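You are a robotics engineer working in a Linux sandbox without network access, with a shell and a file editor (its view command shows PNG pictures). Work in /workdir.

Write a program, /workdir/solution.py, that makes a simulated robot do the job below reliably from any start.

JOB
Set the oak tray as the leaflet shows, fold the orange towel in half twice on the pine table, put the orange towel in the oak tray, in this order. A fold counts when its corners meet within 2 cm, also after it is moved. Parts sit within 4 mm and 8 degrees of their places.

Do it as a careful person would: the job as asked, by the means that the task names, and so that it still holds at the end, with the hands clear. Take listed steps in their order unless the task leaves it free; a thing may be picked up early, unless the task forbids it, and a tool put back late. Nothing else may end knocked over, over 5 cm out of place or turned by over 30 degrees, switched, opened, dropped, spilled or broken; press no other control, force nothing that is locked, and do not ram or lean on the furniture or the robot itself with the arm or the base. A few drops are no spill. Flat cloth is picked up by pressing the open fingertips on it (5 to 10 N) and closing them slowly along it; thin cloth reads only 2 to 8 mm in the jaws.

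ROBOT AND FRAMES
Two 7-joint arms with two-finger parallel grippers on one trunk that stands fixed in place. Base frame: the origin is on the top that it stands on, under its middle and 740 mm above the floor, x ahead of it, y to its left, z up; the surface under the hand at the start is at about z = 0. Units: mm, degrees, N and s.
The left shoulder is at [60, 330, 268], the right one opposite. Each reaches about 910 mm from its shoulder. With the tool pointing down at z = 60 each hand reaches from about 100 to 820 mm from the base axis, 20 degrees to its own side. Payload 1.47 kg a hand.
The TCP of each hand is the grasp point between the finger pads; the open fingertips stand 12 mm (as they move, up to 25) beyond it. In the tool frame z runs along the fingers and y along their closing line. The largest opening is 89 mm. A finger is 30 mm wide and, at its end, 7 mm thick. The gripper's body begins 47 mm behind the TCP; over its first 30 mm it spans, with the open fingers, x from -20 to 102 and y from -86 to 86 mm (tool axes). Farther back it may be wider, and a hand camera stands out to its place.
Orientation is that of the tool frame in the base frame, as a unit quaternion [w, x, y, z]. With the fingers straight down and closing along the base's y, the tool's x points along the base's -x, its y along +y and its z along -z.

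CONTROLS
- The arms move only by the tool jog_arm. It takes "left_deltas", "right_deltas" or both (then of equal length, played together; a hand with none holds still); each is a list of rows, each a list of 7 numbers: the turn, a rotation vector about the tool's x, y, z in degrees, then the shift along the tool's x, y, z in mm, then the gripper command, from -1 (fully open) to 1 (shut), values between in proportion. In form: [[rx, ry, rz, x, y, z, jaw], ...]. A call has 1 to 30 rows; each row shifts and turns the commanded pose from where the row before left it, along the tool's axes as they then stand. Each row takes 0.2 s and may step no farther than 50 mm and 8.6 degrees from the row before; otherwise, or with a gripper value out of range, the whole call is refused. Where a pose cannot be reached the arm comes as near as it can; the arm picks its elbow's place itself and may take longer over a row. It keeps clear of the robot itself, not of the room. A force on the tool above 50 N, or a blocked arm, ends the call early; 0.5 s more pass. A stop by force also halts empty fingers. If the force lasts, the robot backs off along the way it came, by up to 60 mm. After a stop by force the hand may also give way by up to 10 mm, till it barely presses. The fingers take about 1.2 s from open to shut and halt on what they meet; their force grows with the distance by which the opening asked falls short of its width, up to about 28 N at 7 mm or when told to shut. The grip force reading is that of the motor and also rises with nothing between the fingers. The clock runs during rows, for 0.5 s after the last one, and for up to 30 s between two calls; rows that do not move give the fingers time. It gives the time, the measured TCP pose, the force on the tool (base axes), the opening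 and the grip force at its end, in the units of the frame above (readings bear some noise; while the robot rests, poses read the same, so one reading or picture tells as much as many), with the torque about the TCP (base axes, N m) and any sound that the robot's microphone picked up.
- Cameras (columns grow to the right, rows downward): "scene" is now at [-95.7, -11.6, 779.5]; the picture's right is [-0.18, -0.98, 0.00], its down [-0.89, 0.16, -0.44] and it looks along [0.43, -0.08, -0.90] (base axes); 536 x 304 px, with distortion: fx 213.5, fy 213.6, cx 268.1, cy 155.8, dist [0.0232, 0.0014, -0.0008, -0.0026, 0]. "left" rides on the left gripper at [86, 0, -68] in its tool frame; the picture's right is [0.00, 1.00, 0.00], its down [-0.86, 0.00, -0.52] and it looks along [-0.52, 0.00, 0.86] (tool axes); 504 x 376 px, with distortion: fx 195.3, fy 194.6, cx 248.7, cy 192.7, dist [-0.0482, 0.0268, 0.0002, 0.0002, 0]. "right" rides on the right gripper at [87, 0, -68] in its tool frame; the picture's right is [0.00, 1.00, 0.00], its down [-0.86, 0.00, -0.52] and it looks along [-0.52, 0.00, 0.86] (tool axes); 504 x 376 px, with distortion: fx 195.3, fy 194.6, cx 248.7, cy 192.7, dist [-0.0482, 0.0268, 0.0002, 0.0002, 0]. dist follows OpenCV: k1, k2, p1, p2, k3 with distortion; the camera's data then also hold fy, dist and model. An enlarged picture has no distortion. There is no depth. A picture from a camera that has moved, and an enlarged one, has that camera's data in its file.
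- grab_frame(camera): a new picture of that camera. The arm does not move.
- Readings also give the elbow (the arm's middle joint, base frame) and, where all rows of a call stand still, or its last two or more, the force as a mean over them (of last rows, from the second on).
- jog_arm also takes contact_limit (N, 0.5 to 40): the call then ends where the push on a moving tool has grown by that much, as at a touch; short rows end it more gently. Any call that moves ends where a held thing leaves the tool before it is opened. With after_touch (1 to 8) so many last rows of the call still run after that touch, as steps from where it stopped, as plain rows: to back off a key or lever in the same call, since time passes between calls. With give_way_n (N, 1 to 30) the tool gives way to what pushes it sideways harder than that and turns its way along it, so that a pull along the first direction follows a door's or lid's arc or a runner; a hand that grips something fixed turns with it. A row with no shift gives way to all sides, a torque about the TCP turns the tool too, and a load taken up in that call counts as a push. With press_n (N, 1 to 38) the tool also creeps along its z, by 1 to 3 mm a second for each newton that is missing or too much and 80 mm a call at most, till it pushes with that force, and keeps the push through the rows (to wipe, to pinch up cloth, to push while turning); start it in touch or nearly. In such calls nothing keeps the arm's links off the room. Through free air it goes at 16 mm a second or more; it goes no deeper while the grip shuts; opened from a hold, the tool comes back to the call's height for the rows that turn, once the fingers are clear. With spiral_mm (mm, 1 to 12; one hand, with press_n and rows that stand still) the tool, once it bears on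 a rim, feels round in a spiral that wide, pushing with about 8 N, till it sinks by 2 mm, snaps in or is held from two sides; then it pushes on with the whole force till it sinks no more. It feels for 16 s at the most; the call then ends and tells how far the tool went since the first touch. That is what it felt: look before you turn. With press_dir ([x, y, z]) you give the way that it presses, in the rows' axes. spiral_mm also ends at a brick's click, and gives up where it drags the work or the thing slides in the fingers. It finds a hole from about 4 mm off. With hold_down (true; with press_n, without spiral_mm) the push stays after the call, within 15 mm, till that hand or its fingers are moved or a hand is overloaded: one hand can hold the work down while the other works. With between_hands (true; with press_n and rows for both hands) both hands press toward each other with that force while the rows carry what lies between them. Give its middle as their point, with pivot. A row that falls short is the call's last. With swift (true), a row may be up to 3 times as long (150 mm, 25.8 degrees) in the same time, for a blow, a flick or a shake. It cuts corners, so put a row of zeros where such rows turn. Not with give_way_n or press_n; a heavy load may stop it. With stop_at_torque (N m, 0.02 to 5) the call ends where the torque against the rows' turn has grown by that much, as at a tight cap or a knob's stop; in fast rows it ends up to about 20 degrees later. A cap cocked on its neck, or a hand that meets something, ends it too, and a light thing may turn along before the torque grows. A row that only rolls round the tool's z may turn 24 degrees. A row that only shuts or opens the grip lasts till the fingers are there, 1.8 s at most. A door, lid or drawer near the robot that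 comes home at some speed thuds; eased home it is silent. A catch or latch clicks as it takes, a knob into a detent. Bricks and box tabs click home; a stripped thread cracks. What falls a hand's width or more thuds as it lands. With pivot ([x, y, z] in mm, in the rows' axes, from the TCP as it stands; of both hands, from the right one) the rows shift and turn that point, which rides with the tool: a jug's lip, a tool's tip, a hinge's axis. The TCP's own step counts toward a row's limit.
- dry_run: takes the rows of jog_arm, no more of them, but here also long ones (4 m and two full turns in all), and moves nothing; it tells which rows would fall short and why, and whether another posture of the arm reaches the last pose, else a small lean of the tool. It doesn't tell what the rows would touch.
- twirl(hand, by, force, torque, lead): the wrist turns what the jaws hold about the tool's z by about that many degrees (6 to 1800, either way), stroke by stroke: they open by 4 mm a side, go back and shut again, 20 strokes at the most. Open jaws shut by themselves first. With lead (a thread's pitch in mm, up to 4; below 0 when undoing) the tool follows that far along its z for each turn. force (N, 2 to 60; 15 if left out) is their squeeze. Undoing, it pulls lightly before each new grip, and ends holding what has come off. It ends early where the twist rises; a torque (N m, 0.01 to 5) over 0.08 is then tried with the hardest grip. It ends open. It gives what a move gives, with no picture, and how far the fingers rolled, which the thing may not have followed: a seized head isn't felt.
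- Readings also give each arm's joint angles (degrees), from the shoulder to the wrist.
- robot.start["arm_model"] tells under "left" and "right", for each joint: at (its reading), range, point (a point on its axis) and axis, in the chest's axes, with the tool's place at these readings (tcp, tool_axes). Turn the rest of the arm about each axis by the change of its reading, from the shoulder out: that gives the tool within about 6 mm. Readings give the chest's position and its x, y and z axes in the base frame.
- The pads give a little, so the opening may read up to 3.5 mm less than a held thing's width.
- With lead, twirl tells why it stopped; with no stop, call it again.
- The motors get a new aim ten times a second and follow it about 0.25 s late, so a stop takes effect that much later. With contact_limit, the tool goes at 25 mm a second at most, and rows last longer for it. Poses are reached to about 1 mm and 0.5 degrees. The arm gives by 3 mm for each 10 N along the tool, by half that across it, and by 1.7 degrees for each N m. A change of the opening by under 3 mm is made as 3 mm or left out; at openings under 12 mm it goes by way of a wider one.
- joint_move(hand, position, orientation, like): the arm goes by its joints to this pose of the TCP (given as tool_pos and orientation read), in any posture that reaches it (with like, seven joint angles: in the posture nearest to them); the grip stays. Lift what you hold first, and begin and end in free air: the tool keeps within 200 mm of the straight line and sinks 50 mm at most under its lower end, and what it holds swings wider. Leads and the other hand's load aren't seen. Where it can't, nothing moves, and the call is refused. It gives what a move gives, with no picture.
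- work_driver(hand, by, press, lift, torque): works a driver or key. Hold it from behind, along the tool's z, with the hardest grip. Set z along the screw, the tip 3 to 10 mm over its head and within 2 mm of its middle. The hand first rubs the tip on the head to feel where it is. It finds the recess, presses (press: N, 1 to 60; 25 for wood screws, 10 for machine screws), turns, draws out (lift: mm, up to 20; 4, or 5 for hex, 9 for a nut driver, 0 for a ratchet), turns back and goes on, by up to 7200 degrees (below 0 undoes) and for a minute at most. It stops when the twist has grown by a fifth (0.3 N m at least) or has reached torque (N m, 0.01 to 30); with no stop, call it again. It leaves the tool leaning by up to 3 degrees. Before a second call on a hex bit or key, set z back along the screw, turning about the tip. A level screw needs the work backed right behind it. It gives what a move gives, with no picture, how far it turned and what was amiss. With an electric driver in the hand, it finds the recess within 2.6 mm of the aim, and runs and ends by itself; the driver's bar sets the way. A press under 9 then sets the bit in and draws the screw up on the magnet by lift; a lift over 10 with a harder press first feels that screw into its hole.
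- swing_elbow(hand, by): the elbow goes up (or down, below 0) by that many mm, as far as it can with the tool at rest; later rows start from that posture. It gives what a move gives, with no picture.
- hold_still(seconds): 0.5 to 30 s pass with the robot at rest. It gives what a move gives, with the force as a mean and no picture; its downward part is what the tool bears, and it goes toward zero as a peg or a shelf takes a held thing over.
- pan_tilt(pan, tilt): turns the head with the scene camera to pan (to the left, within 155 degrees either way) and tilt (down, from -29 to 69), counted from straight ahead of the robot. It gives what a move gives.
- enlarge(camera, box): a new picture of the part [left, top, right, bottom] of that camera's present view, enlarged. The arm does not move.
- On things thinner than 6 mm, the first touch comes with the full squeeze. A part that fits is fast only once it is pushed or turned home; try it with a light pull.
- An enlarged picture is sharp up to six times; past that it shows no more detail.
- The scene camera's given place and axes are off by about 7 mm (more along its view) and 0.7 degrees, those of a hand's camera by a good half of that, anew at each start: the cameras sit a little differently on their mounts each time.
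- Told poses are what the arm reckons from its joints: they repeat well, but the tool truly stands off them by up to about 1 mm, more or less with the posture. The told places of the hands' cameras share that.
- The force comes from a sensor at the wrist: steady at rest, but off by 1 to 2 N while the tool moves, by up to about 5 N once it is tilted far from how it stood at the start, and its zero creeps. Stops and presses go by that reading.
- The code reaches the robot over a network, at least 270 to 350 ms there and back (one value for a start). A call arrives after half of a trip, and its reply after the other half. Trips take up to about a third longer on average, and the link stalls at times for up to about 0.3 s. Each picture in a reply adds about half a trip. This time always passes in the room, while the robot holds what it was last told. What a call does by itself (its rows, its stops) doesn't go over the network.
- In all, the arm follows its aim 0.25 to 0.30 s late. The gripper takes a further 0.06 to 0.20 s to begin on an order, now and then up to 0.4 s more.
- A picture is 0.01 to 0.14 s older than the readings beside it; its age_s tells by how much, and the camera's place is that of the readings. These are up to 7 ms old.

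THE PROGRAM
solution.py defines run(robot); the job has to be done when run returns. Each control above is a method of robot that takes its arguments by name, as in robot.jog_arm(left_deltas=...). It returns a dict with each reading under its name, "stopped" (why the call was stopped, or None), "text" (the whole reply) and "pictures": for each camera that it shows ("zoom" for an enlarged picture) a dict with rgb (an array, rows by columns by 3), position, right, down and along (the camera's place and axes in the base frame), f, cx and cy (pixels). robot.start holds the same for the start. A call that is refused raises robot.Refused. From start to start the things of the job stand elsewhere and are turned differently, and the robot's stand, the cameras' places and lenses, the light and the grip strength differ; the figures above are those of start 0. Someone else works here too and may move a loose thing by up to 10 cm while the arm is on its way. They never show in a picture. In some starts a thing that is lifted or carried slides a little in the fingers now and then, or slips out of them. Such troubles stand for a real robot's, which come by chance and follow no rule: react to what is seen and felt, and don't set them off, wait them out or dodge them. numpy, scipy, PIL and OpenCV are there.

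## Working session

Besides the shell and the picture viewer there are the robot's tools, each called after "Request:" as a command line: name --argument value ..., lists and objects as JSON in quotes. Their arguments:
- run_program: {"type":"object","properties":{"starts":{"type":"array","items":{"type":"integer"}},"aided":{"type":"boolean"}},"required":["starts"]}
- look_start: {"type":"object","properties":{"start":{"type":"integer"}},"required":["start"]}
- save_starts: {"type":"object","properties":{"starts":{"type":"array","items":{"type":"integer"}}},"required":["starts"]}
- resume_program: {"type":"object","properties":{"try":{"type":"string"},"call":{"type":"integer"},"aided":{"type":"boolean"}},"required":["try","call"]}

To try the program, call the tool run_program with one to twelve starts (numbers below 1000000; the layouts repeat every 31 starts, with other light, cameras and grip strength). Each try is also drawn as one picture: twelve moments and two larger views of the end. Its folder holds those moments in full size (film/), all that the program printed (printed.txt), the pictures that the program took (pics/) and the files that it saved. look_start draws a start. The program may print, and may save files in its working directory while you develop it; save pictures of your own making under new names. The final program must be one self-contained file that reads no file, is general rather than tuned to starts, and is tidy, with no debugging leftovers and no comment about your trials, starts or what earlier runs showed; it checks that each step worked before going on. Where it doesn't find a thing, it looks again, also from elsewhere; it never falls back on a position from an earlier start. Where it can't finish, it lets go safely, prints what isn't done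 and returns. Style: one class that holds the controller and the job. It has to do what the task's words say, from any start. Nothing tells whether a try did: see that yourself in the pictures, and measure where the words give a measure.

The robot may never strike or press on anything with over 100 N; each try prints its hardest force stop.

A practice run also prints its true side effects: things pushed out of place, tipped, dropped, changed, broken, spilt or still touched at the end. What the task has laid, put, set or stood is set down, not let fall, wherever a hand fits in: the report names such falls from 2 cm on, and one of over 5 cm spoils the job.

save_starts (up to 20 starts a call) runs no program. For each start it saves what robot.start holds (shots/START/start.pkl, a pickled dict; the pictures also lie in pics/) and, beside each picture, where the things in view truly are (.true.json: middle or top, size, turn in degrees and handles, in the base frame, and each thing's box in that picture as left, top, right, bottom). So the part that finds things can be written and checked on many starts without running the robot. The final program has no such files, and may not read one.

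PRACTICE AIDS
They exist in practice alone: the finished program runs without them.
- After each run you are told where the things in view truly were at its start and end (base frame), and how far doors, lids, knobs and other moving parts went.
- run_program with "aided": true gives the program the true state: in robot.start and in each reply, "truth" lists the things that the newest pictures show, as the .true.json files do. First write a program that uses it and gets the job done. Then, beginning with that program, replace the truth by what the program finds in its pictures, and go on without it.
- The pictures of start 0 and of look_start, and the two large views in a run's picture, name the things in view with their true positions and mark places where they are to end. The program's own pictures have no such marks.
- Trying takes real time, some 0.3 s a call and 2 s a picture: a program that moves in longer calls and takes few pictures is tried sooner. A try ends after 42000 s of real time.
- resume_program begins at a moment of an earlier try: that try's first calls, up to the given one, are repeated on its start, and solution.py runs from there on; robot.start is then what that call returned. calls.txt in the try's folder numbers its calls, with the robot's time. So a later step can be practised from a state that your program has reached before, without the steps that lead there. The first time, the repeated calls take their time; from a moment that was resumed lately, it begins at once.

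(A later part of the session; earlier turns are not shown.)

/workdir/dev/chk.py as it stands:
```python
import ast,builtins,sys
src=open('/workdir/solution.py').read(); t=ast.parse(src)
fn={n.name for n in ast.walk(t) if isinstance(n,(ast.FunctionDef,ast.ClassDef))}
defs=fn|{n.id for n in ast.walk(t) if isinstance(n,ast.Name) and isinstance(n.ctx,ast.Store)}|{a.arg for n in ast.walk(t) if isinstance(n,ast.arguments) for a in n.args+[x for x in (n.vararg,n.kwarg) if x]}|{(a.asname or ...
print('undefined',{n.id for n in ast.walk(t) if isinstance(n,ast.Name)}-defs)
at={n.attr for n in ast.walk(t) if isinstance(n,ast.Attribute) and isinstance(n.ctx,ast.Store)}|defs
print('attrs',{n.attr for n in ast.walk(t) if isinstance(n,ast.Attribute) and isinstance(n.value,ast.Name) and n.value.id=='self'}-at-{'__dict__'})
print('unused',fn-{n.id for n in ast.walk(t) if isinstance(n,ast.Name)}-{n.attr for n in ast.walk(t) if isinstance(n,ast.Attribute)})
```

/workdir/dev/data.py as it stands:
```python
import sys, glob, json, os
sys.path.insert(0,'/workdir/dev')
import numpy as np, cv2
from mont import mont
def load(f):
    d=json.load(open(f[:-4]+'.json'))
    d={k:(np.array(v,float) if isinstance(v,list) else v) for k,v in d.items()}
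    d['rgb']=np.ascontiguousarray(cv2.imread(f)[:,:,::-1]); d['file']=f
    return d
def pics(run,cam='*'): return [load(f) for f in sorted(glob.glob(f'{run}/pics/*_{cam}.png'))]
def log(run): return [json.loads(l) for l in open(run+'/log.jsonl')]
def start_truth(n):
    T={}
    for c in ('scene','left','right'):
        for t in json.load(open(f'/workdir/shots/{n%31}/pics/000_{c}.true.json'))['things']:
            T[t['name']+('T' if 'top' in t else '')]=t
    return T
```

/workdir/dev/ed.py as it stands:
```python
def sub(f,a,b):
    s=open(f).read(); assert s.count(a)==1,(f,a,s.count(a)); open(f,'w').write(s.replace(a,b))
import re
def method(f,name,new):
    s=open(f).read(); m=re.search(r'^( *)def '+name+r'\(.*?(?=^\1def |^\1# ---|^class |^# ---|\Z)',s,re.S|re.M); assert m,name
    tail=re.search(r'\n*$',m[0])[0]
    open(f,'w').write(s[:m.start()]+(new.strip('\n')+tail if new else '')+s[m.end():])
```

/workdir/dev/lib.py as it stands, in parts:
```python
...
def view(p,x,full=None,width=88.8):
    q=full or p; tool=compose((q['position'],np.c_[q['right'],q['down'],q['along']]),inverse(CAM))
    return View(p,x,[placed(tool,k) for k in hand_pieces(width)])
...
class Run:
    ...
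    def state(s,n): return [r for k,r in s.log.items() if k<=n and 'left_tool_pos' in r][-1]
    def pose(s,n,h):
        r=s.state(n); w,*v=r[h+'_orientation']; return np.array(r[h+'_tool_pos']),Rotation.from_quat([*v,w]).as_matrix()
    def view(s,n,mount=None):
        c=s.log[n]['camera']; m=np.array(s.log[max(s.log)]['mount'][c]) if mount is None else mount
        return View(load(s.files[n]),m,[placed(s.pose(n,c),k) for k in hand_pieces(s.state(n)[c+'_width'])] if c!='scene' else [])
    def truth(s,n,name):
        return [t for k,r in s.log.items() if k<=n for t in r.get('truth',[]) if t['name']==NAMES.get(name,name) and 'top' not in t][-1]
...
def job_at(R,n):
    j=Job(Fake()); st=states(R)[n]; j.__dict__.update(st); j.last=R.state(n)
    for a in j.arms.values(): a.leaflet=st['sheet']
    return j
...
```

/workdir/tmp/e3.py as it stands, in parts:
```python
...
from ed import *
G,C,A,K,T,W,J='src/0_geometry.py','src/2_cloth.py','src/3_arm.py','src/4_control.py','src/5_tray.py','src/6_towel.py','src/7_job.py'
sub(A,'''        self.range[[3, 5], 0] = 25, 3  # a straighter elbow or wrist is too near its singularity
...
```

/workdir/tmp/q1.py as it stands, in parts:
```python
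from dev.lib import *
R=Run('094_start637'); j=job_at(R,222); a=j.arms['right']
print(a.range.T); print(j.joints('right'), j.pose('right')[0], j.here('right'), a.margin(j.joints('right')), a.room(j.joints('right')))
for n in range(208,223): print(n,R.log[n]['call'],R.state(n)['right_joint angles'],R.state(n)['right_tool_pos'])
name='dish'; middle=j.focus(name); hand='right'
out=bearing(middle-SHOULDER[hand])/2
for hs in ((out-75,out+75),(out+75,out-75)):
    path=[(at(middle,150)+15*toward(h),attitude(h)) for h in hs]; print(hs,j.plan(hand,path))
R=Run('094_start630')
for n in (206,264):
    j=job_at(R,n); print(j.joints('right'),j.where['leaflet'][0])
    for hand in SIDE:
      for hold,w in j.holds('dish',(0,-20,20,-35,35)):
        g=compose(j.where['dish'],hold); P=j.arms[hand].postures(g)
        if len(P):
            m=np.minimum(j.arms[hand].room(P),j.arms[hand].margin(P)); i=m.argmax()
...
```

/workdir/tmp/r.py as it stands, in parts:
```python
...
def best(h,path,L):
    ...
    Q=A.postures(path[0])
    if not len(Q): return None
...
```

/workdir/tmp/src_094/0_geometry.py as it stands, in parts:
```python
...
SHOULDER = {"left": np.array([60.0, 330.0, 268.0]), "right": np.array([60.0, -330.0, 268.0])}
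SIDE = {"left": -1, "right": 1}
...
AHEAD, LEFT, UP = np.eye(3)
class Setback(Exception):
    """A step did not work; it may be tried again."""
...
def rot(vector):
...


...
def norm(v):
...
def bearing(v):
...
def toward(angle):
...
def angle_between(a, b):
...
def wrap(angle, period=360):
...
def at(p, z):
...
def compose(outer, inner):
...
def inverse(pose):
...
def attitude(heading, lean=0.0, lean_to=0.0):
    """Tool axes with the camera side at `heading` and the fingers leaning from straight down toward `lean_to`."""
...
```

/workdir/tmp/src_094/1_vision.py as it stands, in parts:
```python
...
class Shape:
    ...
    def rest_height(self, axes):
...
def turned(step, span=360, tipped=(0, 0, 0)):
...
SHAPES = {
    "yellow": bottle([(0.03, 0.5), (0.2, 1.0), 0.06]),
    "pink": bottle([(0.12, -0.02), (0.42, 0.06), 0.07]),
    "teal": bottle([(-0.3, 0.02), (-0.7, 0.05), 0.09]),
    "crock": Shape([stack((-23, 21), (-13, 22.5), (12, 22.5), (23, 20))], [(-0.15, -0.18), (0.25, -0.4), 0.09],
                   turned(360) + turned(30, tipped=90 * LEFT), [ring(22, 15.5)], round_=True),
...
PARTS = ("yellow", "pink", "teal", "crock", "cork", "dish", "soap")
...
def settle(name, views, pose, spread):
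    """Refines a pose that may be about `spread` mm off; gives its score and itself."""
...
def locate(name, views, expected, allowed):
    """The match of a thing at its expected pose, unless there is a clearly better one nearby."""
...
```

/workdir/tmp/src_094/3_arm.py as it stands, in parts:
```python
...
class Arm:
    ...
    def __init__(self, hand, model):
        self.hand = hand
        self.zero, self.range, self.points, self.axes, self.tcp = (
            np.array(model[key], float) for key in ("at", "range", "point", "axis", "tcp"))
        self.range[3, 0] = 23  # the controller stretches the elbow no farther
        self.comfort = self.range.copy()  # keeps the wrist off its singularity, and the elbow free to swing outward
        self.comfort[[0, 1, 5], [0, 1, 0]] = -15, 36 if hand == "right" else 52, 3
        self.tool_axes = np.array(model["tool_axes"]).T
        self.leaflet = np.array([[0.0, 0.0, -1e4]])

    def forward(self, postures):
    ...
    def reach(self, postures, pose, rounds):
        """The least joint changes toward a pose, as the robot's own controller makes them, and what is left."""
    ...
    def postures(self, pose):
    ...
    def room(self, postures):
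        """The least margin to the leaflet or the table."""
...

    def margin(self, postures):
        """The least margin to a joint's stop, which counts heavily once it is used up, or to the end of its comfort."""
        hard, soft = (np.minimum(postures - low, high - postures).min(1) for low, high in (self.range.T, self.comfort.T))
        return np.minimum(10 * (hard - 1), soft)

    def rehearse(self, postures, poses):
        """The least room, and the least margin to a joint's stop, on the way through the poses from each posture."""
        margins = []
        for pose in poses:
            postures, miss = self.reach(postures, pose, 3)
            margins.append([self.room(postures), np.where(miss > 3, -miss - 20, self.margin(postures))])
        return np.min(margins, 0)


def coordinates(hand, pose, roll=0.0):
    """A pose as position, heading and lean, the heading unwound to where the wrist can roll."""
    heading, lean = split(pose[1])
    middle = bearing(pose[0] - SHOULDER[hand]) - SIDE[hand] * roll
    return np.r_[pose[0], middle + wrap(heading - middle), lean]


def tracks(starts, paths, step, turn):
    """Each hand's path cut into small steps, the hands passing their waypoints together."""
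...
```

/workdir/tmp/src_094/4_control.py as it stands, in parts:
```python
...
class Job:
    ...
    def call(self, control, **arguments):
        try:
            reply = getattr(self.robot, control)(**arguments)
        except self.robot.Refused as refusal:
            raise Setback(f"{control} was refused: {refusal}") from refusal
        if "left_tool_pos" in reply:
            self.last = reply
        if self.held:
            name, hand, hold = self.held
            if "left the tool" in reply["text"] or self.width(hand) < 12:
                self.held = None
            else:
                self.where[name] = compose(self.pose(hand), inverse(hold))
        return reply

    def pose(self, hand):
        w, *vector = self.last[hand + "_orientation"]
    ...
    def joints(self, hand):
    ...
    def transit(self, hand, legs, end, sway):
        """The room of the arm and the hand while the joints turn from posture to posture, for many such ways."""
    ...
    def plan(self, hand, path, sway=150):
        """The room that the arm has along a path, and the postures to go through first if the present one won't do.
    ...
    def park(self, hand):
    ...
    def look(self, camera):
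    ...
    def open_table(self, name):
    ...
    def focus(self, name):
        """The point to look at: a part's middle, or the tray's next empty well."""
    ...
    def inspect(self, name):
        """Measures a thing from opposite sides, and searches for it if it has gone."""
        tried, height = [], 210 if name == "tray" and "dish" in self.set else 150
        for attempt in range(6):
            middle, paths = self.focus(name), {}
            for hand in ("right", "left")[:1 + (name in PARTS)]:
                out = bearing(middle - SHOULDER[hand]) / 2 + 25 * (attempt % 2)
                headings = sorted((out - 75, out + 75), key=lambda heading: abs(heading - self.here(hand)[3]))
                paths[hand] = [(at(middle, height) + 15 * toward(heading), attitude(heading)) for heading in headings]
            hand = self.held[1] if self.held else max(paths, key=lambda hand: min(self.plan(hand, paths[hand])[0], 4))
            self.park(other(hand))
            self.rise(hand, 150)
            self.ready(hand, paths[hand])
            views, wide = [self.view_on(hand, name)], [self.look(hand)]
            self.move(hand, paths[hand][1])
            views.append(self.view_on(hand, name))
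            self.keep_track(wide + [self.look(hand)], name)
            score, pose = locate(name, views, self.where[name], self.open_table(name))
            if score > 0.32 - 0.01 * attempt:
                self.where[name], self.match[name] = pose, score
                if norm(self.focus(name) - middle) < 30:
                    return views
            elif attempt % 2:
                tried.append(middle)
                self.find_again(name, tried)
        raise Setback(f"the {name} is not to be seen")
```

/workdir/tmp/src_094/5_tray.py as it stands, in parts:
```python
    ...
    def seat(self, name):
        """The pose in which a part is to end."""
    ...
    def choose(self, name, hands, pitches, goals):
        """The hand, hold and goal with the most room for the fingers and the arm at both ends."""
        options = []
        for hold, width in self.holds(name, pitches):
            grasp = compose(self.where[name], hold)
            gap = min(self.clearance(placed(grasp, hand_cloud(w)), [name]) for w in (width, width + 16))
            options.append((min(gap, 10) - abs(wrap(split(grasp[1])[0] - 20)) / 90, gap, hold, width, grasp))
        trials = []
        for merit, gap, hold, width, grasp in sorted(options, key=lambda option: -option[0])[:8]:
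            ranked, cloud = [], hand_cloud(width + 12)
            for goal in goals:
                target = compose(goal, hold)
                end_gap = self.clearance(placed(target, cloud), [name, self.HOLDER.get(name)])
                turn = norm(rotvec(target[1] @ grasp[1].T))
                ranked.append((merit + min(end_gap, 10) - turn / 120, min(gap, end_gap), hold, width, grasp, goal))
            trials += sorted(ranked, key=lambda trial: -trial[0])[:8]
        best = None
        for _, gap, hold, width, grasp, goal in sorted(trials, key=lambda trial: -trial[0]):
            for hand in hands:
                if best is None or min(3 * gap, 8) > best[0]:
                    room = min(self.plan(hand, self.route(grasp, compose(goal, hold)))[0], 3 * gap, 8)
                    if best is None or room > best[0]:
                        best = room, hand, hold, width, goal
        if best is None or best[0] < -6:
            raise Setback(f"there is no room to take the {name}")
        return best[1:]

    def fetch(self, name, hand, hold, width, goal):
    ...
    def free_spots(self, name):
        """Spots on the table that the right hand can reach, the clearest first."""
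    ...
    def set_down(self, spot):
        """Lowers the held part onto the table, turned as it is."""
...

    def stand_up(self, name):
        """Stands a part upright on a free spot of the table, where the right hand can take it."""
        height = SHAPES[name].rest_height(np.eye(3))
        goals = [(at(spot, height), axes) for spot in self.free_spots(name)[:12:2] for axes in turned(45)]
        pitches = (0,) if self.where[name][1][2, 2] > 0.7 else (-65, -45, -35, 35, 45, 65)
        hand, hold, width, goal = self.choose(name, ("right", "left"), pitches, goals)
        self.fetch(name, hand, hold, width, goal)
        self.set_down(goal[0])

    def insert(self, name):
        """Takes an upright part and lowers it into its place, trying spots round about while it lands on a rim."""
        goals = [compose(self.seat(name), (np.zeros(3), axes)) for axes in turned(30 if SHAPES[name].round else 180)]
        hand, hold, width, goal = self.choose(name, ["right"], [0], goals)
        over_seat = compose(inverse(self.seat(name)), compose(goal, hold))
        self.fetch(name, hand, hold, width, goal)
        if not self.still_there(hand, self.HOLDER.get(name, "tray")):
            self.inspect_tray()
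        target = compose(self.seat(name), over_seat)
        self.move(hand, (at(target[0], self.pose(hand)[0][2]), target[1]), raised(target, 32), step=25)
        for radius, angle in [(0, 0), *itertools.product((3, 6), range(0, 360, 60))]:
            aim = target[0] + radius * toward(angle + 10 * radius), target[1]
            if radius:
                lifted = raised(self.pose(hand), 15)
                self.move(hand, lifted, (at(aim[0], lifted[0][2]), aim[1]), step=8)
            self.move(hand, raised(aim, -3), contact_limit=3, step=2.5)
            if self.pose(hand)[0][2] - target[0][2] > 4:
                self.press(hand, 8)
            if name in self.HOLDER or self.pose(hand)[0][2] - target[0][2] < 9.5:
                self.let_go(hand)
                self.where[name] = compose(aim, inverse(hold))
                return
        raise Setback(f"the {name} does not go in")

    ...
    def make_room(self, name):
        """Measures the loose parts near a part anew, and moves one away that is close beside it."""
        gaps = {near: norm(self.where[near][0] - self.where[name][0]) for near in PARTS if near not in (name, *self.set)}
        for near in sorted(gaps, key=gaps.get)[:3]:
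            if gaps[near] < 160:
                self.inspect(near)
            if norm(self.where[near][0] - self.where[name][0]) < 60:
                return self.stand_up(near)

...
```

```bash
cd /workdir && echo $PYTHONPATH; sed -i '1s/.*/exec(open("dev\/lib.py").read())/' tmp/q1.py && python3 tmp/q1.py
```

```text
[[-175. -116. -175.   23. -175.  -95. -175.]
 [ 175.  118.  175.  181.  175.  178.  175.]]
[[ 84.3 -73.3 -57.1 114.9 -58.7 110.6 -39.9]] [ 440.3 -470.9  290. ] [ 440.3 -470.9  290.    69.9    0.4    0.3   -0. ] [42.7] [98.1]
208 grab_frame [73.1, -57.8, -56.0, 156.3, -47.1, 72.8, 119.7] [331.9, -266.3, 150.2]
209 jog_arm [91.2, -81.3, -60.0, 153.6, -59.0, 94.6, 7.4] [325.1, -252.7, 160.8]
210 enlarge [91.2, -81.3, -60.0, 153.6, -59.0, 94.6, 7.4] [325.1, -252.7, 160.8]
211 jog_arm [89.6, -81.7, -72.5, 158.7, -70.8, 88.7, 7.9] [324.7, -252.9, 95.4]
212 enlarge [89.6, -81.7, -72.5, 158.7, -70.8, 88.7, 7.9] [324.7, -252.9, 95.4]
213 jog_arm [89.8, -80.8, -84.0, 160.4, -81.4, 83.5, 9.2] [325.2, -253.0, 45.0]
214 jog_arm [89.7, -80.8, -84.0, 160.4, -81.4, 83.5, 9.2] [325.5, -253.1, 45.2]
215 jog_arm [173.2, -76.7, -87.9, 58.3, -79.7, 98.5, -128.7] [660.8, -29.7, 156.3]
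216 enlarge [173.2, -76.7, -87.9, 58.3, -79.7, 98.5, -128.7] [660.8, -29.7, 156.3]
217 jog_arm [171.2, -82.8, -91.9, 63.3, -82.4, 91.5, -126.8] [660.2, -26.6, 75.1]
218 jog_arm [170.5, -86.0, -92.3, 64.7, -85.7, 89.7, -126.1] [660.1, -28.2, 43.5]
219 jog_arm [170.5, -86.0, -92.3, 64.7, -85.7, 89.7, -126.1] [660.1, -28.2, 43.5]
220 jog_arm [173.9, -76.2, -88.1, 57.4, -79.5, 98.9, -128.9] [660.9, -28.9, 159.5]
221 jog_arm [174.7, -75.3, -87.9, 56.0, -79.1, 99.9, -129.3] [660.6, -28.2, 170.4]
222 jog_arm [84.3, -73.3, -57.1, 114.9, -58.7, 110.6, -39.9] [440.3, -470.9, 290.0]
(-61.633399334502045, 88.36660066549796) (np.float64(-12.209001342701306), array([[ 60.7, -40.2, -61.7, 118.8, -34.4,  84.5, -60.1],
       [ 24.1, -18.3, -39. , 120.8, -11.5,  74.3, -80.1]]))
(88.36660066549796, -61.633399334502045) (np.float64(-12.324904567005213), array([[ 71.9, -55.1, -62. , 117.1, -46.2,  94.8, -50.1],
       [ 52.6, -32.2, -58.7, 119.6, -27.2,  80. , -66.4],
       [ 24.4, -18.4, -39.2, 120.8, -11.6,  74.3, -80. ],
       [  1.3, -14.7, -19.5, 121. ,  -4.8,  73.3, -86. ]]))
[[ 34.9 -54.6 -36.4 165.5 -31.5  66.9  99.8]] [170.2  -5.8   0. ]
206 left 104 [-14. -21.   0.] [  73.   45.    1.   91.  -36.   30. -154.] 8.0 7.0 gap -6
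206 left 101 [-29. -24.   0.] [  76.   42.   -9.   99.  -67.    8. -123.] -27.0 5.0 gap -17
206 left -76 [-14. -21.   0.] [ 73.  45.   1.  91. -36.  30.  26.] 8.0 7.0 gap 10
206 left -79 [-29. -24.   0.] [ 77.  43. -10. 100. -65.   7.  57.] -26.0 4.0 gap -12
206 right 110 [25. -9.  0.] [  28. -101. -103.  173.  -85.   81.  -88.] 43.0 8.0 gap 10
206 right 101 [-29. -24.   0.] [ 43. -23. -16. 180. -77.  44.  -6.] -27.0 1.0 gap -17
206 right 112 [39. -4.  0.] [  34.  -96. -105.  163.  -69.   77.  -98.] 51.0 18.0 gap 8
206 right -70 [25. -9.  0.] [  28. -101. -103.  173.  -85.   81.   92.] 43.0 8.0 gap 10
206 right -68 [39. -4.  0.] [  34.  -96. -105.  163.  -69.   77.   82.] 51.0 18.0 gap 8
[[ 153.6  -48.7 -116.2   86.6  -44.7   73.1  108.2]] [170.2  -5.8   0. ]
264 left 107 [ 0. -0.  0.] [  63.   47.   16.   82.  -15.   53. -170.] 28.0 5.0 gap -22
264 left 107 [-19.  -6.   0.] [  35.   48.   45.  103.  -62.   32. -138.] -7.0 4.0 gap -44
264 left 107 [-34. -10.   0.] [  36.   45.   37.  108.  -98.   16. -104.] -32.0 7.0 gap -61
264 left -73 [ 0. -0.  0.] [75. 46. -0. 82.  0. 52.  1.] 17.0 6.0 gap 18
264 left -73 [-19.  -6.   0.] [ 58.  38.  17. 106. -29.  19.  22.] -7.0 14.0 gap -5
264 left -73 [-34. -10.   0.] [  28.   50.   48.  108. -102.   23.   74.] -32.0 2.0 gap -32
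264 right 107 [-19.  -6.   0.] [ 86. -63. -69. 178. -76.  83. -20.] -7.0 3.0 gap -44
264 right 107 [19.  6. -0.] [  39. -108.  -99.  175.  -81.  100.  -68.] 31.0 6.0 gap 3
264 right 107 [-34. -10.   0.] [ 22. -20.  30. 176. -28.  45. -34.] -32.0 5.0 gap -61
264 right 107 [34. 10. -0.] [  37. -102. -104.  168.  -71.   93.  -78.] 53.0 13.0 gap 13
264 right -73 [19.  6. -0.] [  39. -108.  -99.  175.  -81.  100.  112.] 31.0 6.0 gap 15
264 right -73 [-19.  -6.   0.] [ 77. -49. -58. 179. -68.  67. 155.] -7.0 2.0 gap -5
264 right -73 [34. 10. -0.] [  37. -102. -104.  168.  -71.   93.  102.] 53.0 13.0 gap 13
264 right -73 [-34. -10.   0.] [ 22. -20.  31. 176. -27.  45. 146.] -32.0 5.0 gap -32
```

```bash
cd /workdir && s(){ awk -F'[# ]' "\$2>=$2 && \$2<=$3" runs/$1/say.txt | cut -c1-${4:-150}; echo; }; s 094_start631 168 340 | grep -v "tray\|vote" | head -50; s 094_start632 296 345 | grep -v "search tray" | awk '!/touch/ || (++t%4==1)'; s 094_start634 160 182;  s 094_start636 161 170
```

```text
#169 refine cork .54 [-.29,-.04,.00] .00 err [-.20,-1.5,2.4]  0
#171 grip [r,36,28.3]
#173 refine crock .56 [.51,-.31,.00] .00 err [1.3,-1.9,3.7]  0
#174 TEXT jog_arm [stopped in row 3 (right hand): the held thing left the tool; the commanded pose is now the measured one]
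#174 SETBACK stopped in row 3 (right hand): the held thing left the tool; the commanded pose is now the measured one
#182 search cork .23 ([577,-123,26.6] y0 t0) err [-4.6,-25.6,-31]  11
#188 search cork .24 ([595,-118,18.0] y0 t0) err [13.1,-21.4,-40]  11
#201 search cork .17 ([602,-134,10.7] y0 t0) err [20.3,-37,-47]  11
#207 search cork .28 ([558,-66,12.5] y0 t0) err [-23.6,31,-46]  11
#213 search cork .28 ([549,-73,8.6] y0 t0) err [-33,23.8,-49]  11
#227 search cork .19 ([280,-249,9.7] y0 t0) err [-302,-152,-48]  11
#233 search cork .18 ([199,-295,18.0] y0 t0) err [-383,-198,-40]  11
#239 search cork .16 ([282,-249,4.3] y0 t0) err [-300,-152,-54]  11
#252 search cork .16 ([525,160,3.6] y0 t0) err [-57,257,-54]  11
#252 SETBACK the cork is not to be seen
#259 search cork .17 ([480,224,20.9] y0 t0) err [-102,320,-37]  11
#265 search cork .15 ([524,158,12.2] y0 t0) err [-58,255,-46]  11
#279 search cork .18 ([602,-134,13.6] y0 t0) err [20.1,-37,-44]  11
#285 search cork .28 ([559,-66,11.2] y0 t0) err [-23.1,31,-47]  11
#291 search cork .30 ([547,-74,12.2] y0 t0) err [-35,23.0,-46]  11
#297 search cork .28 ([600,-136,12.5] y0 t0) err [17.5,-39,-46]  11
#303 search cork .30 ([549,-73,11.6] y0 t0) err [-33,23.8,-46]  11
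#303 SETBACK the cork is not to be seen
#309 search cork .28 ([600,-136,13.7] y0 t0) err [17.7,-40,-44]  11
#315 search cork .28 ([610,-129,15.6] y0 t0) err [27.9,-32,-42]  11
#328 search cork .45 ([583,-99,52] y0 t5) err [1.4,-1.8,-6.0]  11
#334 search cork .48 ([582,-98,62] y0 t0) err [-.20,-1.1,3.9]  11
#337 touch r [581.9, -97.6, 94.5] [-.10,-.20,.20]
#338 touch r [583.0, -96.5, 91.1] [-3.5,-.70,11.6]
#339 touch r [583.6, -95.7, 90.9] [-6.6,-4.3,23.4]

#297 touch r [663.5, -61.6, 57.9] [-.10,-.90,-.20]
#303 touch r [669.0, -61.2, 58.1] [-.50,-1.2,-.10]
#309 touch r [663.6, -55.3, 58.0] [.10,-.70,-.30]
#315 touch r [663.1, -65.3, 57.6] [-.60,-.60,-.20]
#321 touch r [672.5, -60.2, 58.4] [-.20,-1.0,-2.0]
#322 SETBACK the dish does not go in
#335 search dish .70 ([442,41,12.3] y-90 t0) err [.20,.30,.30] .60 0
#335 seated dish False ([97,226,-5.7] y-179 t0)
#342 tray ([573,-150,.00] y89 t0) err [-.70,-1.7] -.05 0
#342 seated dish False ([97,227,-5.7] y-179 t0)
#342 choose dish right ([442,41,37] y180 t180) 54 ([667,-59,43] y179 t180)
#344 refine dish .73 [-.47,.09,.00] .00 err [-.30,.40,.30] .34 0

#165 search cork .52 ([336,-94,20.7] y0 t0) err [-.70,.50,1.7]  0
#165 seated cork False ([-237,15.9,-35] y-7 t0)
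#165 choose cork right ([336,-94,45] y30 t180) 38 ([574,-82,80] y37 t180)
#167 refine cork .55 [-.15,-.25,.00] .00 err [-.90,.30,1.7]  0
#169 refine cork .51 [.29,-.12,.00] .00 err [-.40,.40,1.7]  0
#170 touch r [336.4, -94.6, 51.2] [.80,-1.0,1.3]
#170 SETBACK the fingers met something on the way to the cork
#178 search cork .52 ([326,-53,20.1] y0 t0) err [-.20,1.0,1.1]  0

#163 search cork .50 ([320,-195,20.1] y0 t0) err [.00,.70,1.1]  0
#163 seated cork False ([-280,-28.4,-35] y-1 t0)
#163 choose cork right ([320,-195,45] y60 t180) 38 ([600,-162,80] y31 t180)
#166 refine cork .55 [.00,-.00,.00] .00 err [.00,.70,1.1]  0
#168 refine cork .53 [.42,-.16,.00] .00 err [.50,.50,1.1]  0
#169 touch r [320.4, -194.8, 51.2] [.10,.50,.70]
#169 SETBACK the fingers met something on the way to the cork
```

```bash
cd /workdir && s(){ awk -F'[# ]' "\$2>=$2 && \$2<=$3" runs/$1/say.txt | cut -c1-${4:-150}; echo; }; s 094_start632 280 298; s 094_start636 170 178; grep -c "search" runs/094_start632/say.txt; grep "seated\|choose" runs/094_start632/say.txt | awk -F'[# ]' '$2<280' | cut -c1-90; cat > tmp/q2.py <<'P'
exec(open("dev/lib.py").read())
R=Run('094_start632')
for n in (288,292,295,330): t=R.truth(n,'dish'); print(n,t['centre'],t['yaw'],t['tilt'],R.pose(n,'right')[0])
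R=Run('094_start637'); j=job_at(R,222); a=j.arms['right']; hand='right'
middle=j.focus('dish'); out=bearing(middle-SHOULDER[hand])/2
path=[(at(middle,150)+15*toward(h),attitude(h)) for h in (out+75,out-75)]
P=a.postures(path[0]); now=j.joints(hand)
r=a.rehearse(P,tracks({hand:coordinates(hand,path[0])},{hand:path[1:]},50,12)[hand]); t=j.transit(hand,np.linspace(now,P,5),path[0],150)
for i in range(0,len(P),3): print(P[i].round(),r[:,i].round(),t[i].round())
P
python3 tmp/q2.py
```

```text
#281 grip [r,54,22.5]
#283 refine tray .56 ([573,-149,.66] y89 t0) err [-.10,-.10] -.13 0
#285 touch r [666.1, -59.6, 57.1] [-.80,-1.0,-.60]
#286 touch r [666.6, -59.5, 56.6] [-5.1,-2.6,6.4]
#288 touch r [669.4, -58.7, 58.0] [-.40,-.90,.20]
#289 touch r [670.7, -58.4, 57.8] [-2.4,-3.3,6.7]
#291 touch r [665.7, -56.5, 58.3] [-.60,-.70,-.20]
#292 touch r [666.4, -56.2, 57.7] [-.10,-1.5,7.2]
#294 touch r [663.7, -58.9, 57.7] [.40,-.90,-.10]
#295 touch r [664.5, -58.9, 57.1] [-.90,-2.9,7.1]
#297 touch r [663.5, -61.6, 57.9] [-.10,-.90,-.20]
#298 touch r [663.8, -61.4, 57.8] [.70,-1.0,6.9]

#177 search cork .55 ([349,-195,20.7] y0 t4) err [-.10,.20,1.7]  0
#177 seated cork False ([-251,-28.4,-35] y-1 t4)
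#177 choose cork right ([349,-193,45] y28 t176) 38 ([600,-162,80] y29 t180)

39
#46 seated yellow False ([90,123,2.7] y-89 t0)
#46 choose yellow right ([346,35,68] y0 t180) 28.9 ([468,-57,65] y-1 t180)
#64 seated yellow True ([.14,.76,1.4] y-90 t0)
#64 seated yellow True ([.14,.76,1.4] y-90 t0)
#78 seated pink False ([268,140,-26.4] y-9 t90)
#78 choose pink left ([371,225,33] y89 t155) 28.9 ([468,88,48] y45 t115)
#98 seated pink False ([159,27.2,-3.8] y-44 t0)
#106 seated pink False ([159,27.3,-3.8] y-44 t0)
#106 choose pink right ([482,102,61] y17 t180) 28.9 ([506,-58,65] y-149 t180)
#125 seated pink True ([-.72,.51,1.6] y150 t0)
#125 seated pink True ([-.72,.51,1.6] y150 t0)
#137 seated teal False ([97,109,-26.1] y179 t90)
#137 choose teal left ([450,40,33] y-2 t155) 28.9 ([508,52,48] y-45 t115)
#161 seated teal False ([97,25.1,-4.4] y-134 t0)
#167 seated teal False ([97,25.1,-4.4] y-134 t0)
#167 choose teal right ([522,39,60] y69 t180) 29.0 ([545,-58,65] y-7 t180)
#185 seated teal True ([-.09,-.20,1.9] y150 t0)
#185 seated teal True ([-.09,-.20,1.9] y150 t0)
#197 seated crock False ([25.1,249,2.7] y-89 t0)
#197 choose crock right ([345,-29.7,55] y15 t180) 45 ([594,-59,52] y14 t180)
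#216 seated crock True ([.28,-.01,.86] y-90 t0)
#216 seated crock True ([.28,-.01,.86] y-90 t0)
#225 seated cork False ([-181,163,-43] y1 t0)
#225 choose cork right ([416,107,37] y-15 t180) 38 ([594,-59,80] y-136 t180)
#261 seated cork True ([1.0,1.1,1.1] y-120 t0)
#261 seated cork True ([1.0,1.1,1.1] y-120 t0)
#274 seated dish False ([-222,352,1.1] y45 t8)
#274 choose dish right ([311,-279,44] y44 t172) 54 ([667,-60,43] y179 t180)
288 [670.0, -59.0, 30.0] 89.0 1 [669.4 -58.7  58. ]
292 [667.0, -56.0, 30.0] 89.0 0 [666.4 -56.2  57.7]
295 [665.0, -59.0, 29.0] 90.0 1 [664.5 -58.9  57.1]
330 [442.0, 41.0, 12.0] 89.0 0 [440.   56.2 150.1]Traceback (most recent call last):
  File "/workdir/tmp/q2.py", line 8, in <module>
    r=a.rehearse(P,tracks({hand:coordinates(hand,path[0])},{hand:path[1:]},50,12)[hand]); t=j.transit(hand,np.linspace(now,P,5),path[0],150)
  File "/workdir/tmp/all.py", line 664, in rehearse
    margins.append([self.room(postures), np.where(miss > 3, -miss - 20, self.margin(postures))])
                    ~~~~~~~~~^^^^^^^^^^
  File "/workdir/tmp/all.py", line 646, in room
    sheet = (self.leaflet - points[0, 0]).T
                            ~~~~~~^^^^^^
IndexError: index 0 is out of bounds for axis 0 with size 0
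```

```bash
cd /workdir && cat > tmp/q2.py <<'P'
exec(open("dev/lib.py").read())
R=Run('094_start637'); j=job_at(R,222); a=j.arms['right']; hand='right'
def manifold(a,pose):
    rng=np.random.default_rng(0); S=rng.uniform([-175,-100,-175,40,-100,0,-100],[175,100,175,120,100,120,100],(600,7))
    F,m=a.reach(S,pose,40); F=wrap(F[m<.5]); F=F[(F[:,3]>0)&(F[:,5]>0)&(F[:,0]>-40)]; F=F[np.unique(np.round(F[:,:2]/[6,9]),axis=0,return_index=True)[1]]
    el=a.forward(F)[2][:,3]
    for f,e,r,g in zip(F,el,a.room(F),a.margin(F)):
        if r>-15 and g>-40: print(f.round(),e.round(),round(r),round(g))
manifold(a,(np.array([660,-28,150.]),attitude(13)))
for n in range(194,203): print(n,R.log[n]['call'],R.state(n)['right_joint angles'],R.state(n)['right_tool_pos'])
import glob
for d in sorted(glob.glob('runs/0[6-9]*')):
    try: L=log(d)
    except: continue
    for h in SIDE:
        m=[r for r in L if h+'_joint angles' in r and abs(r[h+'_joint angles'][0])>174.2]
        if m: print(d,h,len(m),m[0]['n'],max(abs(r[h+'_joint angles'][0]) for r in m))
P
python3 tmp/q2.py
```

```text
[ -5.  67.  73.  60. -61.  88.  37.] [ 339. -306.  370.] 11 -31
[ -6.  68.  76.  59. -64.  90.  38.] [ 341. -308.  365.] 11 -32
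[  1.  55.  48.  61. -39.  78.  30.] [ 319. -284.  407.] 12 -19
[ -2.  59.  59.  61. -48.  82.  34.] [ 328. -295.  394.] 11 -23
[  8.  50.  34.  62. -27.  75.  26.] [ 307. -267.  421.] 13 -14
[ 13.  48.  25.  63. -19.  73.  22.] [ 299. -254.  428.] 16 -12
[  9.  50.  31.  62. -24.  74.  25.] [ 305. -263.  424.] 14 -14
[ 19.  46.  13.  63. -10.  72.  18.] [ 290. -238.  433.] 19 -10
[26. 46.  2. 63. -1. 71. 14.] [ 282. -222.  435.] 23 -10
[30. 46. -6. 63.  5. 71. 11.] [ 276. -210.  434.] 26 -10
[ 36.  47. -15.  63.  12.  72.   8.] [ 270. -197.  432.] 30 -11
[ 40.  48. -23.  63.  18.  73.   6.] [ 265. -186.  429.] 32 -12
[ 45.  50. -32.  62.  25.  74.   2.] [ 259. -172.  423.] 32 -14
[ 47.  51. -37.  62.  29.  75.   1.] [ 257. -166.  419.] 32 -15
[ 54.  57. -53.  61.  43.  80.  -5.] [ 249. -142.  401.] 23 -21
[ 56.  60. -59.  60.  49.  82.  -6.] [ 247. -135.  393.] 18 -24
[ 59.  67. -74.  59.  63.  89. -10.] [ 245. -119.  368.] 1 -31
[ 59.  68. -75.  59.  63.  89. -10.] [ 245. -119.  366.] 0 -32
[ 177.  -91.  -64.   59. -105.  112.   39.] [ 356. -300.  288.] 93 -26
[174. -83. -77.  58. -91. 104.  40.] [ 353. -309.  314.] 94 -1
[173. -74. -94.  59. -74.  95.  39.] [ 347. -311.  345.] 95 2
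[ 177.  -61. -118.   60.  -52.   83.   35.] [ 331. -299.  388.] 94 -28
[ 178.  -93.  -59.   59. -110.  115.   39.] [ 356. -296.  279.] 92 -40
[ 177.  -60. -120.   60.  -49.   83.   34.] [ 329. -297.  391.] 94 -34
194 jog_arm [160.1, -63.0, -99.4, 83.6, -62.0, 84.6, 120.2] [595.7, -41.2, 149.8]
195 enlarge [160.1, -63.0, -99.4, 83.6, -62.0, 84.6, 120.2] [595.7, -41.2, 149.8]
196 grab_frame [160.1, -63.0, -99.4, 83.6, -62.0, 84.6, 120.2] [595.7, -41.2, 149.8]
197 jog_arm [166.5, -65.6, -103.2, 69.3, -62.8, 87.1, 114.1] [648.6, -53.9, 150.5]
198 enlarge [166.5, -65.6, -103.2, 69.3, -62.8, 87.1, 114.1] [648.6, -53.9, 150.5]
199 grab_frame [166.5, -65.6, -103.2, 69.3, -62.8, 87.1, 114.1] [648.6, -53.9, 150.5]
200 jog_arm [170.2, -72.8, -93.8, 65.2, -72.7, 93.8, -33.0] [642.9, -25.7, 150.6]
201 enlarge [170.2, -72.8, -93.8, 65.2, -72.7, 93.8, -33.0] [642.9, -25.7, 150.6]
202 grab_frame [170.2, -72.8, -93.8, 65.2, -72.7, 93.8, -33.0] [642.9, -25.7, 150.6]
runs/066_start2 right 1 41 174.6
runs/073_start31 left 1 209 175.4
runs/073_start34 left 2 175 175.3
runs/073_start36 right 2 374 175.4
runs/073_start47 left 1 148 175.4
runs/073_start48 right 4 406 175.5
runs/073_start53 right 1 606 174.7
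runs/073_start58 right 1 168 175.3
runs/075_start47 right 1 59 175.6
runs/076_start47 left 2 48 175.4
runs/081_start110 right 6 544 175.5
runs/081_start115 right 2 450 175.2
runs/081_start123 right 1 4 174.4
runs/081_start94 right 1 357 174.8
runs/088_start313 left 16 1097 175.9
runs/094_start637 right 1 221 174.7
```

```bash
cd /workdir && python3 - <<'P'
import sys; sys.path.insert(0,'dev')
from ed import *
A='src/3_arm.py'
sub(A,'''        self.comfort = self.range.copy()  # keeps the wrist off its singularity, and the elbow free to swing outward
        self.comfort[[0, 1, 5], [0, 1, 0]] = -15, 36 if hand == "right" else 52, 3
''','''        self.comfort = self.range.copy()  # keeps the upper arm off the trunk and the wrist off its singularity
        self.comfort[[0, 1, 5], [0, 1, 0]] = -15, 66 if hand == "right" else 52, 3
''')
method(A,'margin','''
    def margin(self, postures):
        """The least margin to a joint's stop, which counts heavily once it is used up, or to the end of its comfort.

        The right arm, which reaches across, has little margin once its elbow is no longer free to swing outward.
        """
        hard, soft = (np.minimum(postures - low, high - postures).min(1) for low, high in (self.range.T, self.comfort.T))
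        if self.hand == "right":
            soft = np.minimum(soft, np.maximum(36 - postures[:, 1], 0.5))
        return np.minimum(10 * (hard - 1), soft)
''')
method(A,'rehearse','''
    def rehearse(self, postures, poses):
        """The least room, and the least margin to a joint's stop, on the way through the poses from each posture."""
        margins, used_up = [], np.minimum(self.margin(postures), 0)
        for pose in poses:
            postures, miss = self.reach(postures, pose, 3)
            margins.append([self.room(postures), np.where(miss > 3, -miss - 20, self.margin(postures) - used_up)])
        return np.min(margins, 0)
''')
T='src/5_tray.py'
sub(T,'''        """The hand, hold and goal with the most room for the fingers and the arm at both ends."""''','''        """The hand, hold, width and goal with the most room for the fingers and the arm; None if there is no room."""''')
sub(T,'''        if best is None or best[0] < -6:
            raise Setback(f"there is no room to take the {name}")
        return best[1:]
''','''        return best[1:] if best and best[0] >= -6 else None
''')
method(T,'stand_up','''
    def stand_up(self, name):
        """Stands a part upright on a free spot of the table, where the right hand can take it."""
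        height = SHAPES[name].rest_height(np.eye(3))
        goals = [(at(spot, height), axes) for spot in self.free_spots(name)[:12:2] for axes in turned(45)]
        upright = self.where[name][1][2, 2] > 0.7
        for pitches in ([0], [-18, 18], [-35, 35]) if upright else ([-65, -45, -35, 35, 45, 65],):
            if choice := self.choose(name, ("right", "left"), pitches, goals):
                self.fetch(name, *choice)
                return self.set_down(choice[-1][0])
        raise Setback(f"there is no room to take the {name}")
''')
sub(T,'''        hand, hold, width, goal = self.choose(name, ["right"], [0], goals)
''','''        choice = self.choose(name, ["right"], [0], goals)
        if not choice:
            return self.stand_up(name)
        hand, hold, width, goal = choice
''')
C='src/4_control.py'
sub(C,'''            if "left the tool" in reply["text"] or self.width(hand) < 12:
                self.held = None
            else:
                self.where[name] = compose(self.pose(hand), inverse(hold))
''','''            self.where[name] = compose(self.pose(hand), inverse(hold))
            if "left the tool" in reply["text"] or self.width(hand) < 12:
                self.held = None
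''')
sub(C,'''            score, pose = locate(name, views, self.where[name], self.open_table(name))
            if score > 0.32''','''            score, pose = locate(name, views, self.where[name], self.open_table(name))
            if name in PARTS and score < 0.45 and norm(self.seat(name)[0] - middle) < 70:
                score, pose = max((score, pose), settle(name, views, self.seat(name), 4), key=lambda match: match[0])
            if score > 0.32''')
P
cat > tmp/q3.py <<'P'
exec(open("dev/lib.py").read())
import sys
R=Run('094_start637'); j=job_at(R,222); hand='right'
for n in (221,222):
    j=job_at(R,n); middle=j.focus('dish'); out=bearing(middle-SHOULDER[hand])/2
    print(j.plan(hand,[(at(middle,150)+15*toward(h),attitude(h)) for h in (out+75,out-75)]))
R=Run('094_start631'); j=job_at(R,182); vs=[R.view(k) for k in R.files if k<=182 and R.log[k]['call']=='enlarge'][-2:]
print(j.where['cork'][0], settle('cork',vs,j.seat('cork'),4))
R=Run('094_start630')
class Got(Exception): pass
def fetch(s,name,hand,hold,width,goal): raise Got(hand[0]+'%d'%angle_between(hold[1][:,2],-UP)+('*' if goal[0][2]<SHAPES[name].rest_height(np.eye(3))+1 else ''))
Job.fetch=fetch
for n in (206,264):
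    j=job_at(R,n); t=time.time()
    try: j.insert('dish')
    except (Got,Setback) as e: print(n,e,time.time()-t)
P
python3 tmp/q3.py
```

```text
Traceback (most recent call last):
  File "/workdir/tmp/q3.py", line 6, in <module>
    print(j.plan(hand,[(at(middle,150)+15*toward(h),attitude(h)) for h in (out+75,out-75)]))
          ~~~~~~^^^^^^^^^^^^^^^^^^^^^^^^^^^^^^^^^^^^^^^^^^^^^^^^^^^^^^^^^^^^^^^^^^^^^^^^^^^
  File "/workdir/tmp/all.py", line 756, in plan
    best = arm.rehearse(now, tracks({hand: self.here(hand)}, {hand: path}, 50, 12)[hand][1:]).min(), []
                             ^^^^^^
NameError: name 'tracks' is not defined
```

```bash
cd /workdir && python3 - <<'P'
s=open('src/3_arm.py').read(); o=open('tmp/src_094/3_arm.py').read()
print(s[-200:]); open('src/3_arm.py','w').write(s.rstrip('\n')+'\n\n\n'+o[o.index('def coordinates'):])
P
sed -i 's/|^class |/|^class |^def |/' dev/ed.py; diff <(cat src/*.py) <(cat tmp/src_094/*.py) | grep -c '^[<>]'; python3 tmp/q3.py
```

```text
    postures, miss = self.reach(postures, pose, 3)
            margins.append([self.room(postures), np.where(miss > 3, -miss - 20, self.margin(postures) - used_up)])
        return np.min(margins, 0)

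45
(np.float64(-22.397960579922085), [])
(np.float64(0.5), array([[ 69.2, -51.3, -62.4, 117.5, -43.3,  91.9, -52.5],
       [ 50.8, -30.8, -57.8, 119.8, -25.8,  79.3, -67.6]]))
[582.4 -97.4 126.2] (np.float64(0.46674415469169617), (array([581.8, -98.2,  61.7]), array([[ 0.9, -0.5,  0. ],
       [ 0.5,  0.9,  0. ],
       [ 0. ,  0. ,  1. ]])))
206 l17* 13.160866737365723
264 l0* 3.296217679977417
```

```bash
cd /workdir && python3 - <<'P'
import sys; sys.path.insert(0,'dev')
from ed import *
sub('src/5_tray.py','''        """Measures the loose parts near a part anew, and moves one away that is close beside it."""
''','''        """Starts afresh, measures the loose parts near a part anew, and moves one away that is close beside it."""
        for hand in SIDE:
            self.park(hand)
''')
P
cat > tmp/q4.py <<'P'
exec(open("dev/lib.py").read())
R=Run('094_start630')
class Got(Exception): pass
def fetch(s,name,hand,hold,width,goal): raise Got(hand[0]+'%d'%round(angle_between(hold[1][:,2],-UP))+('*' if goal[0][2]<SHAPES[name].rest_height(np.eye(3))+1 else ''))
Job.fetch=fetch
name,yaw=sys.argv[1],float(sys.argv[2]); j=job_at(R,200); del j.where['soap']
for x in (220,260,300,340):
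  row=[]
  for y in (-460,-390,-330,-270,-200,-100,0,100,200,260,330):
    if x<290 and -250<y<240: row.append('.'); continue
    j.where[name]=(np.array([x,y,12.]),rot(UP*yaw)); middle=j.focus(name); look=[]
    for hand in SIDE:
        out=bearing(middle-SHOULDER[hand])/2; look.append(j.plan(hand,[(at(middle,150)+15*toward(h),attitude(h)) for h in (out+75,out-75)])[0])
    try: j.insert(name)
    except Got as e: row.append(str(e))
    except Setback: row.append('NO')
    if max(look)<-6: row[-1]+='(blind)'
  print(name,yaw,x,*row,flush=True)
P
(OMP_NUM_THREADS=1 python3 tmp/q4.py dish 0 > tmp/q4a.txt 2>&1 &) ; sleep 3; (OMP_NUM_THREADS=1 python3 tmp/q4.py dish 90 > tmp/q4b.txt 2>&1 &); dev/mk.sh m_f && python3 dev/chk.py | tail -5
```

```text
undefined set()
attrs set()
unused {'save', 'clear_table', 'boot'}
```

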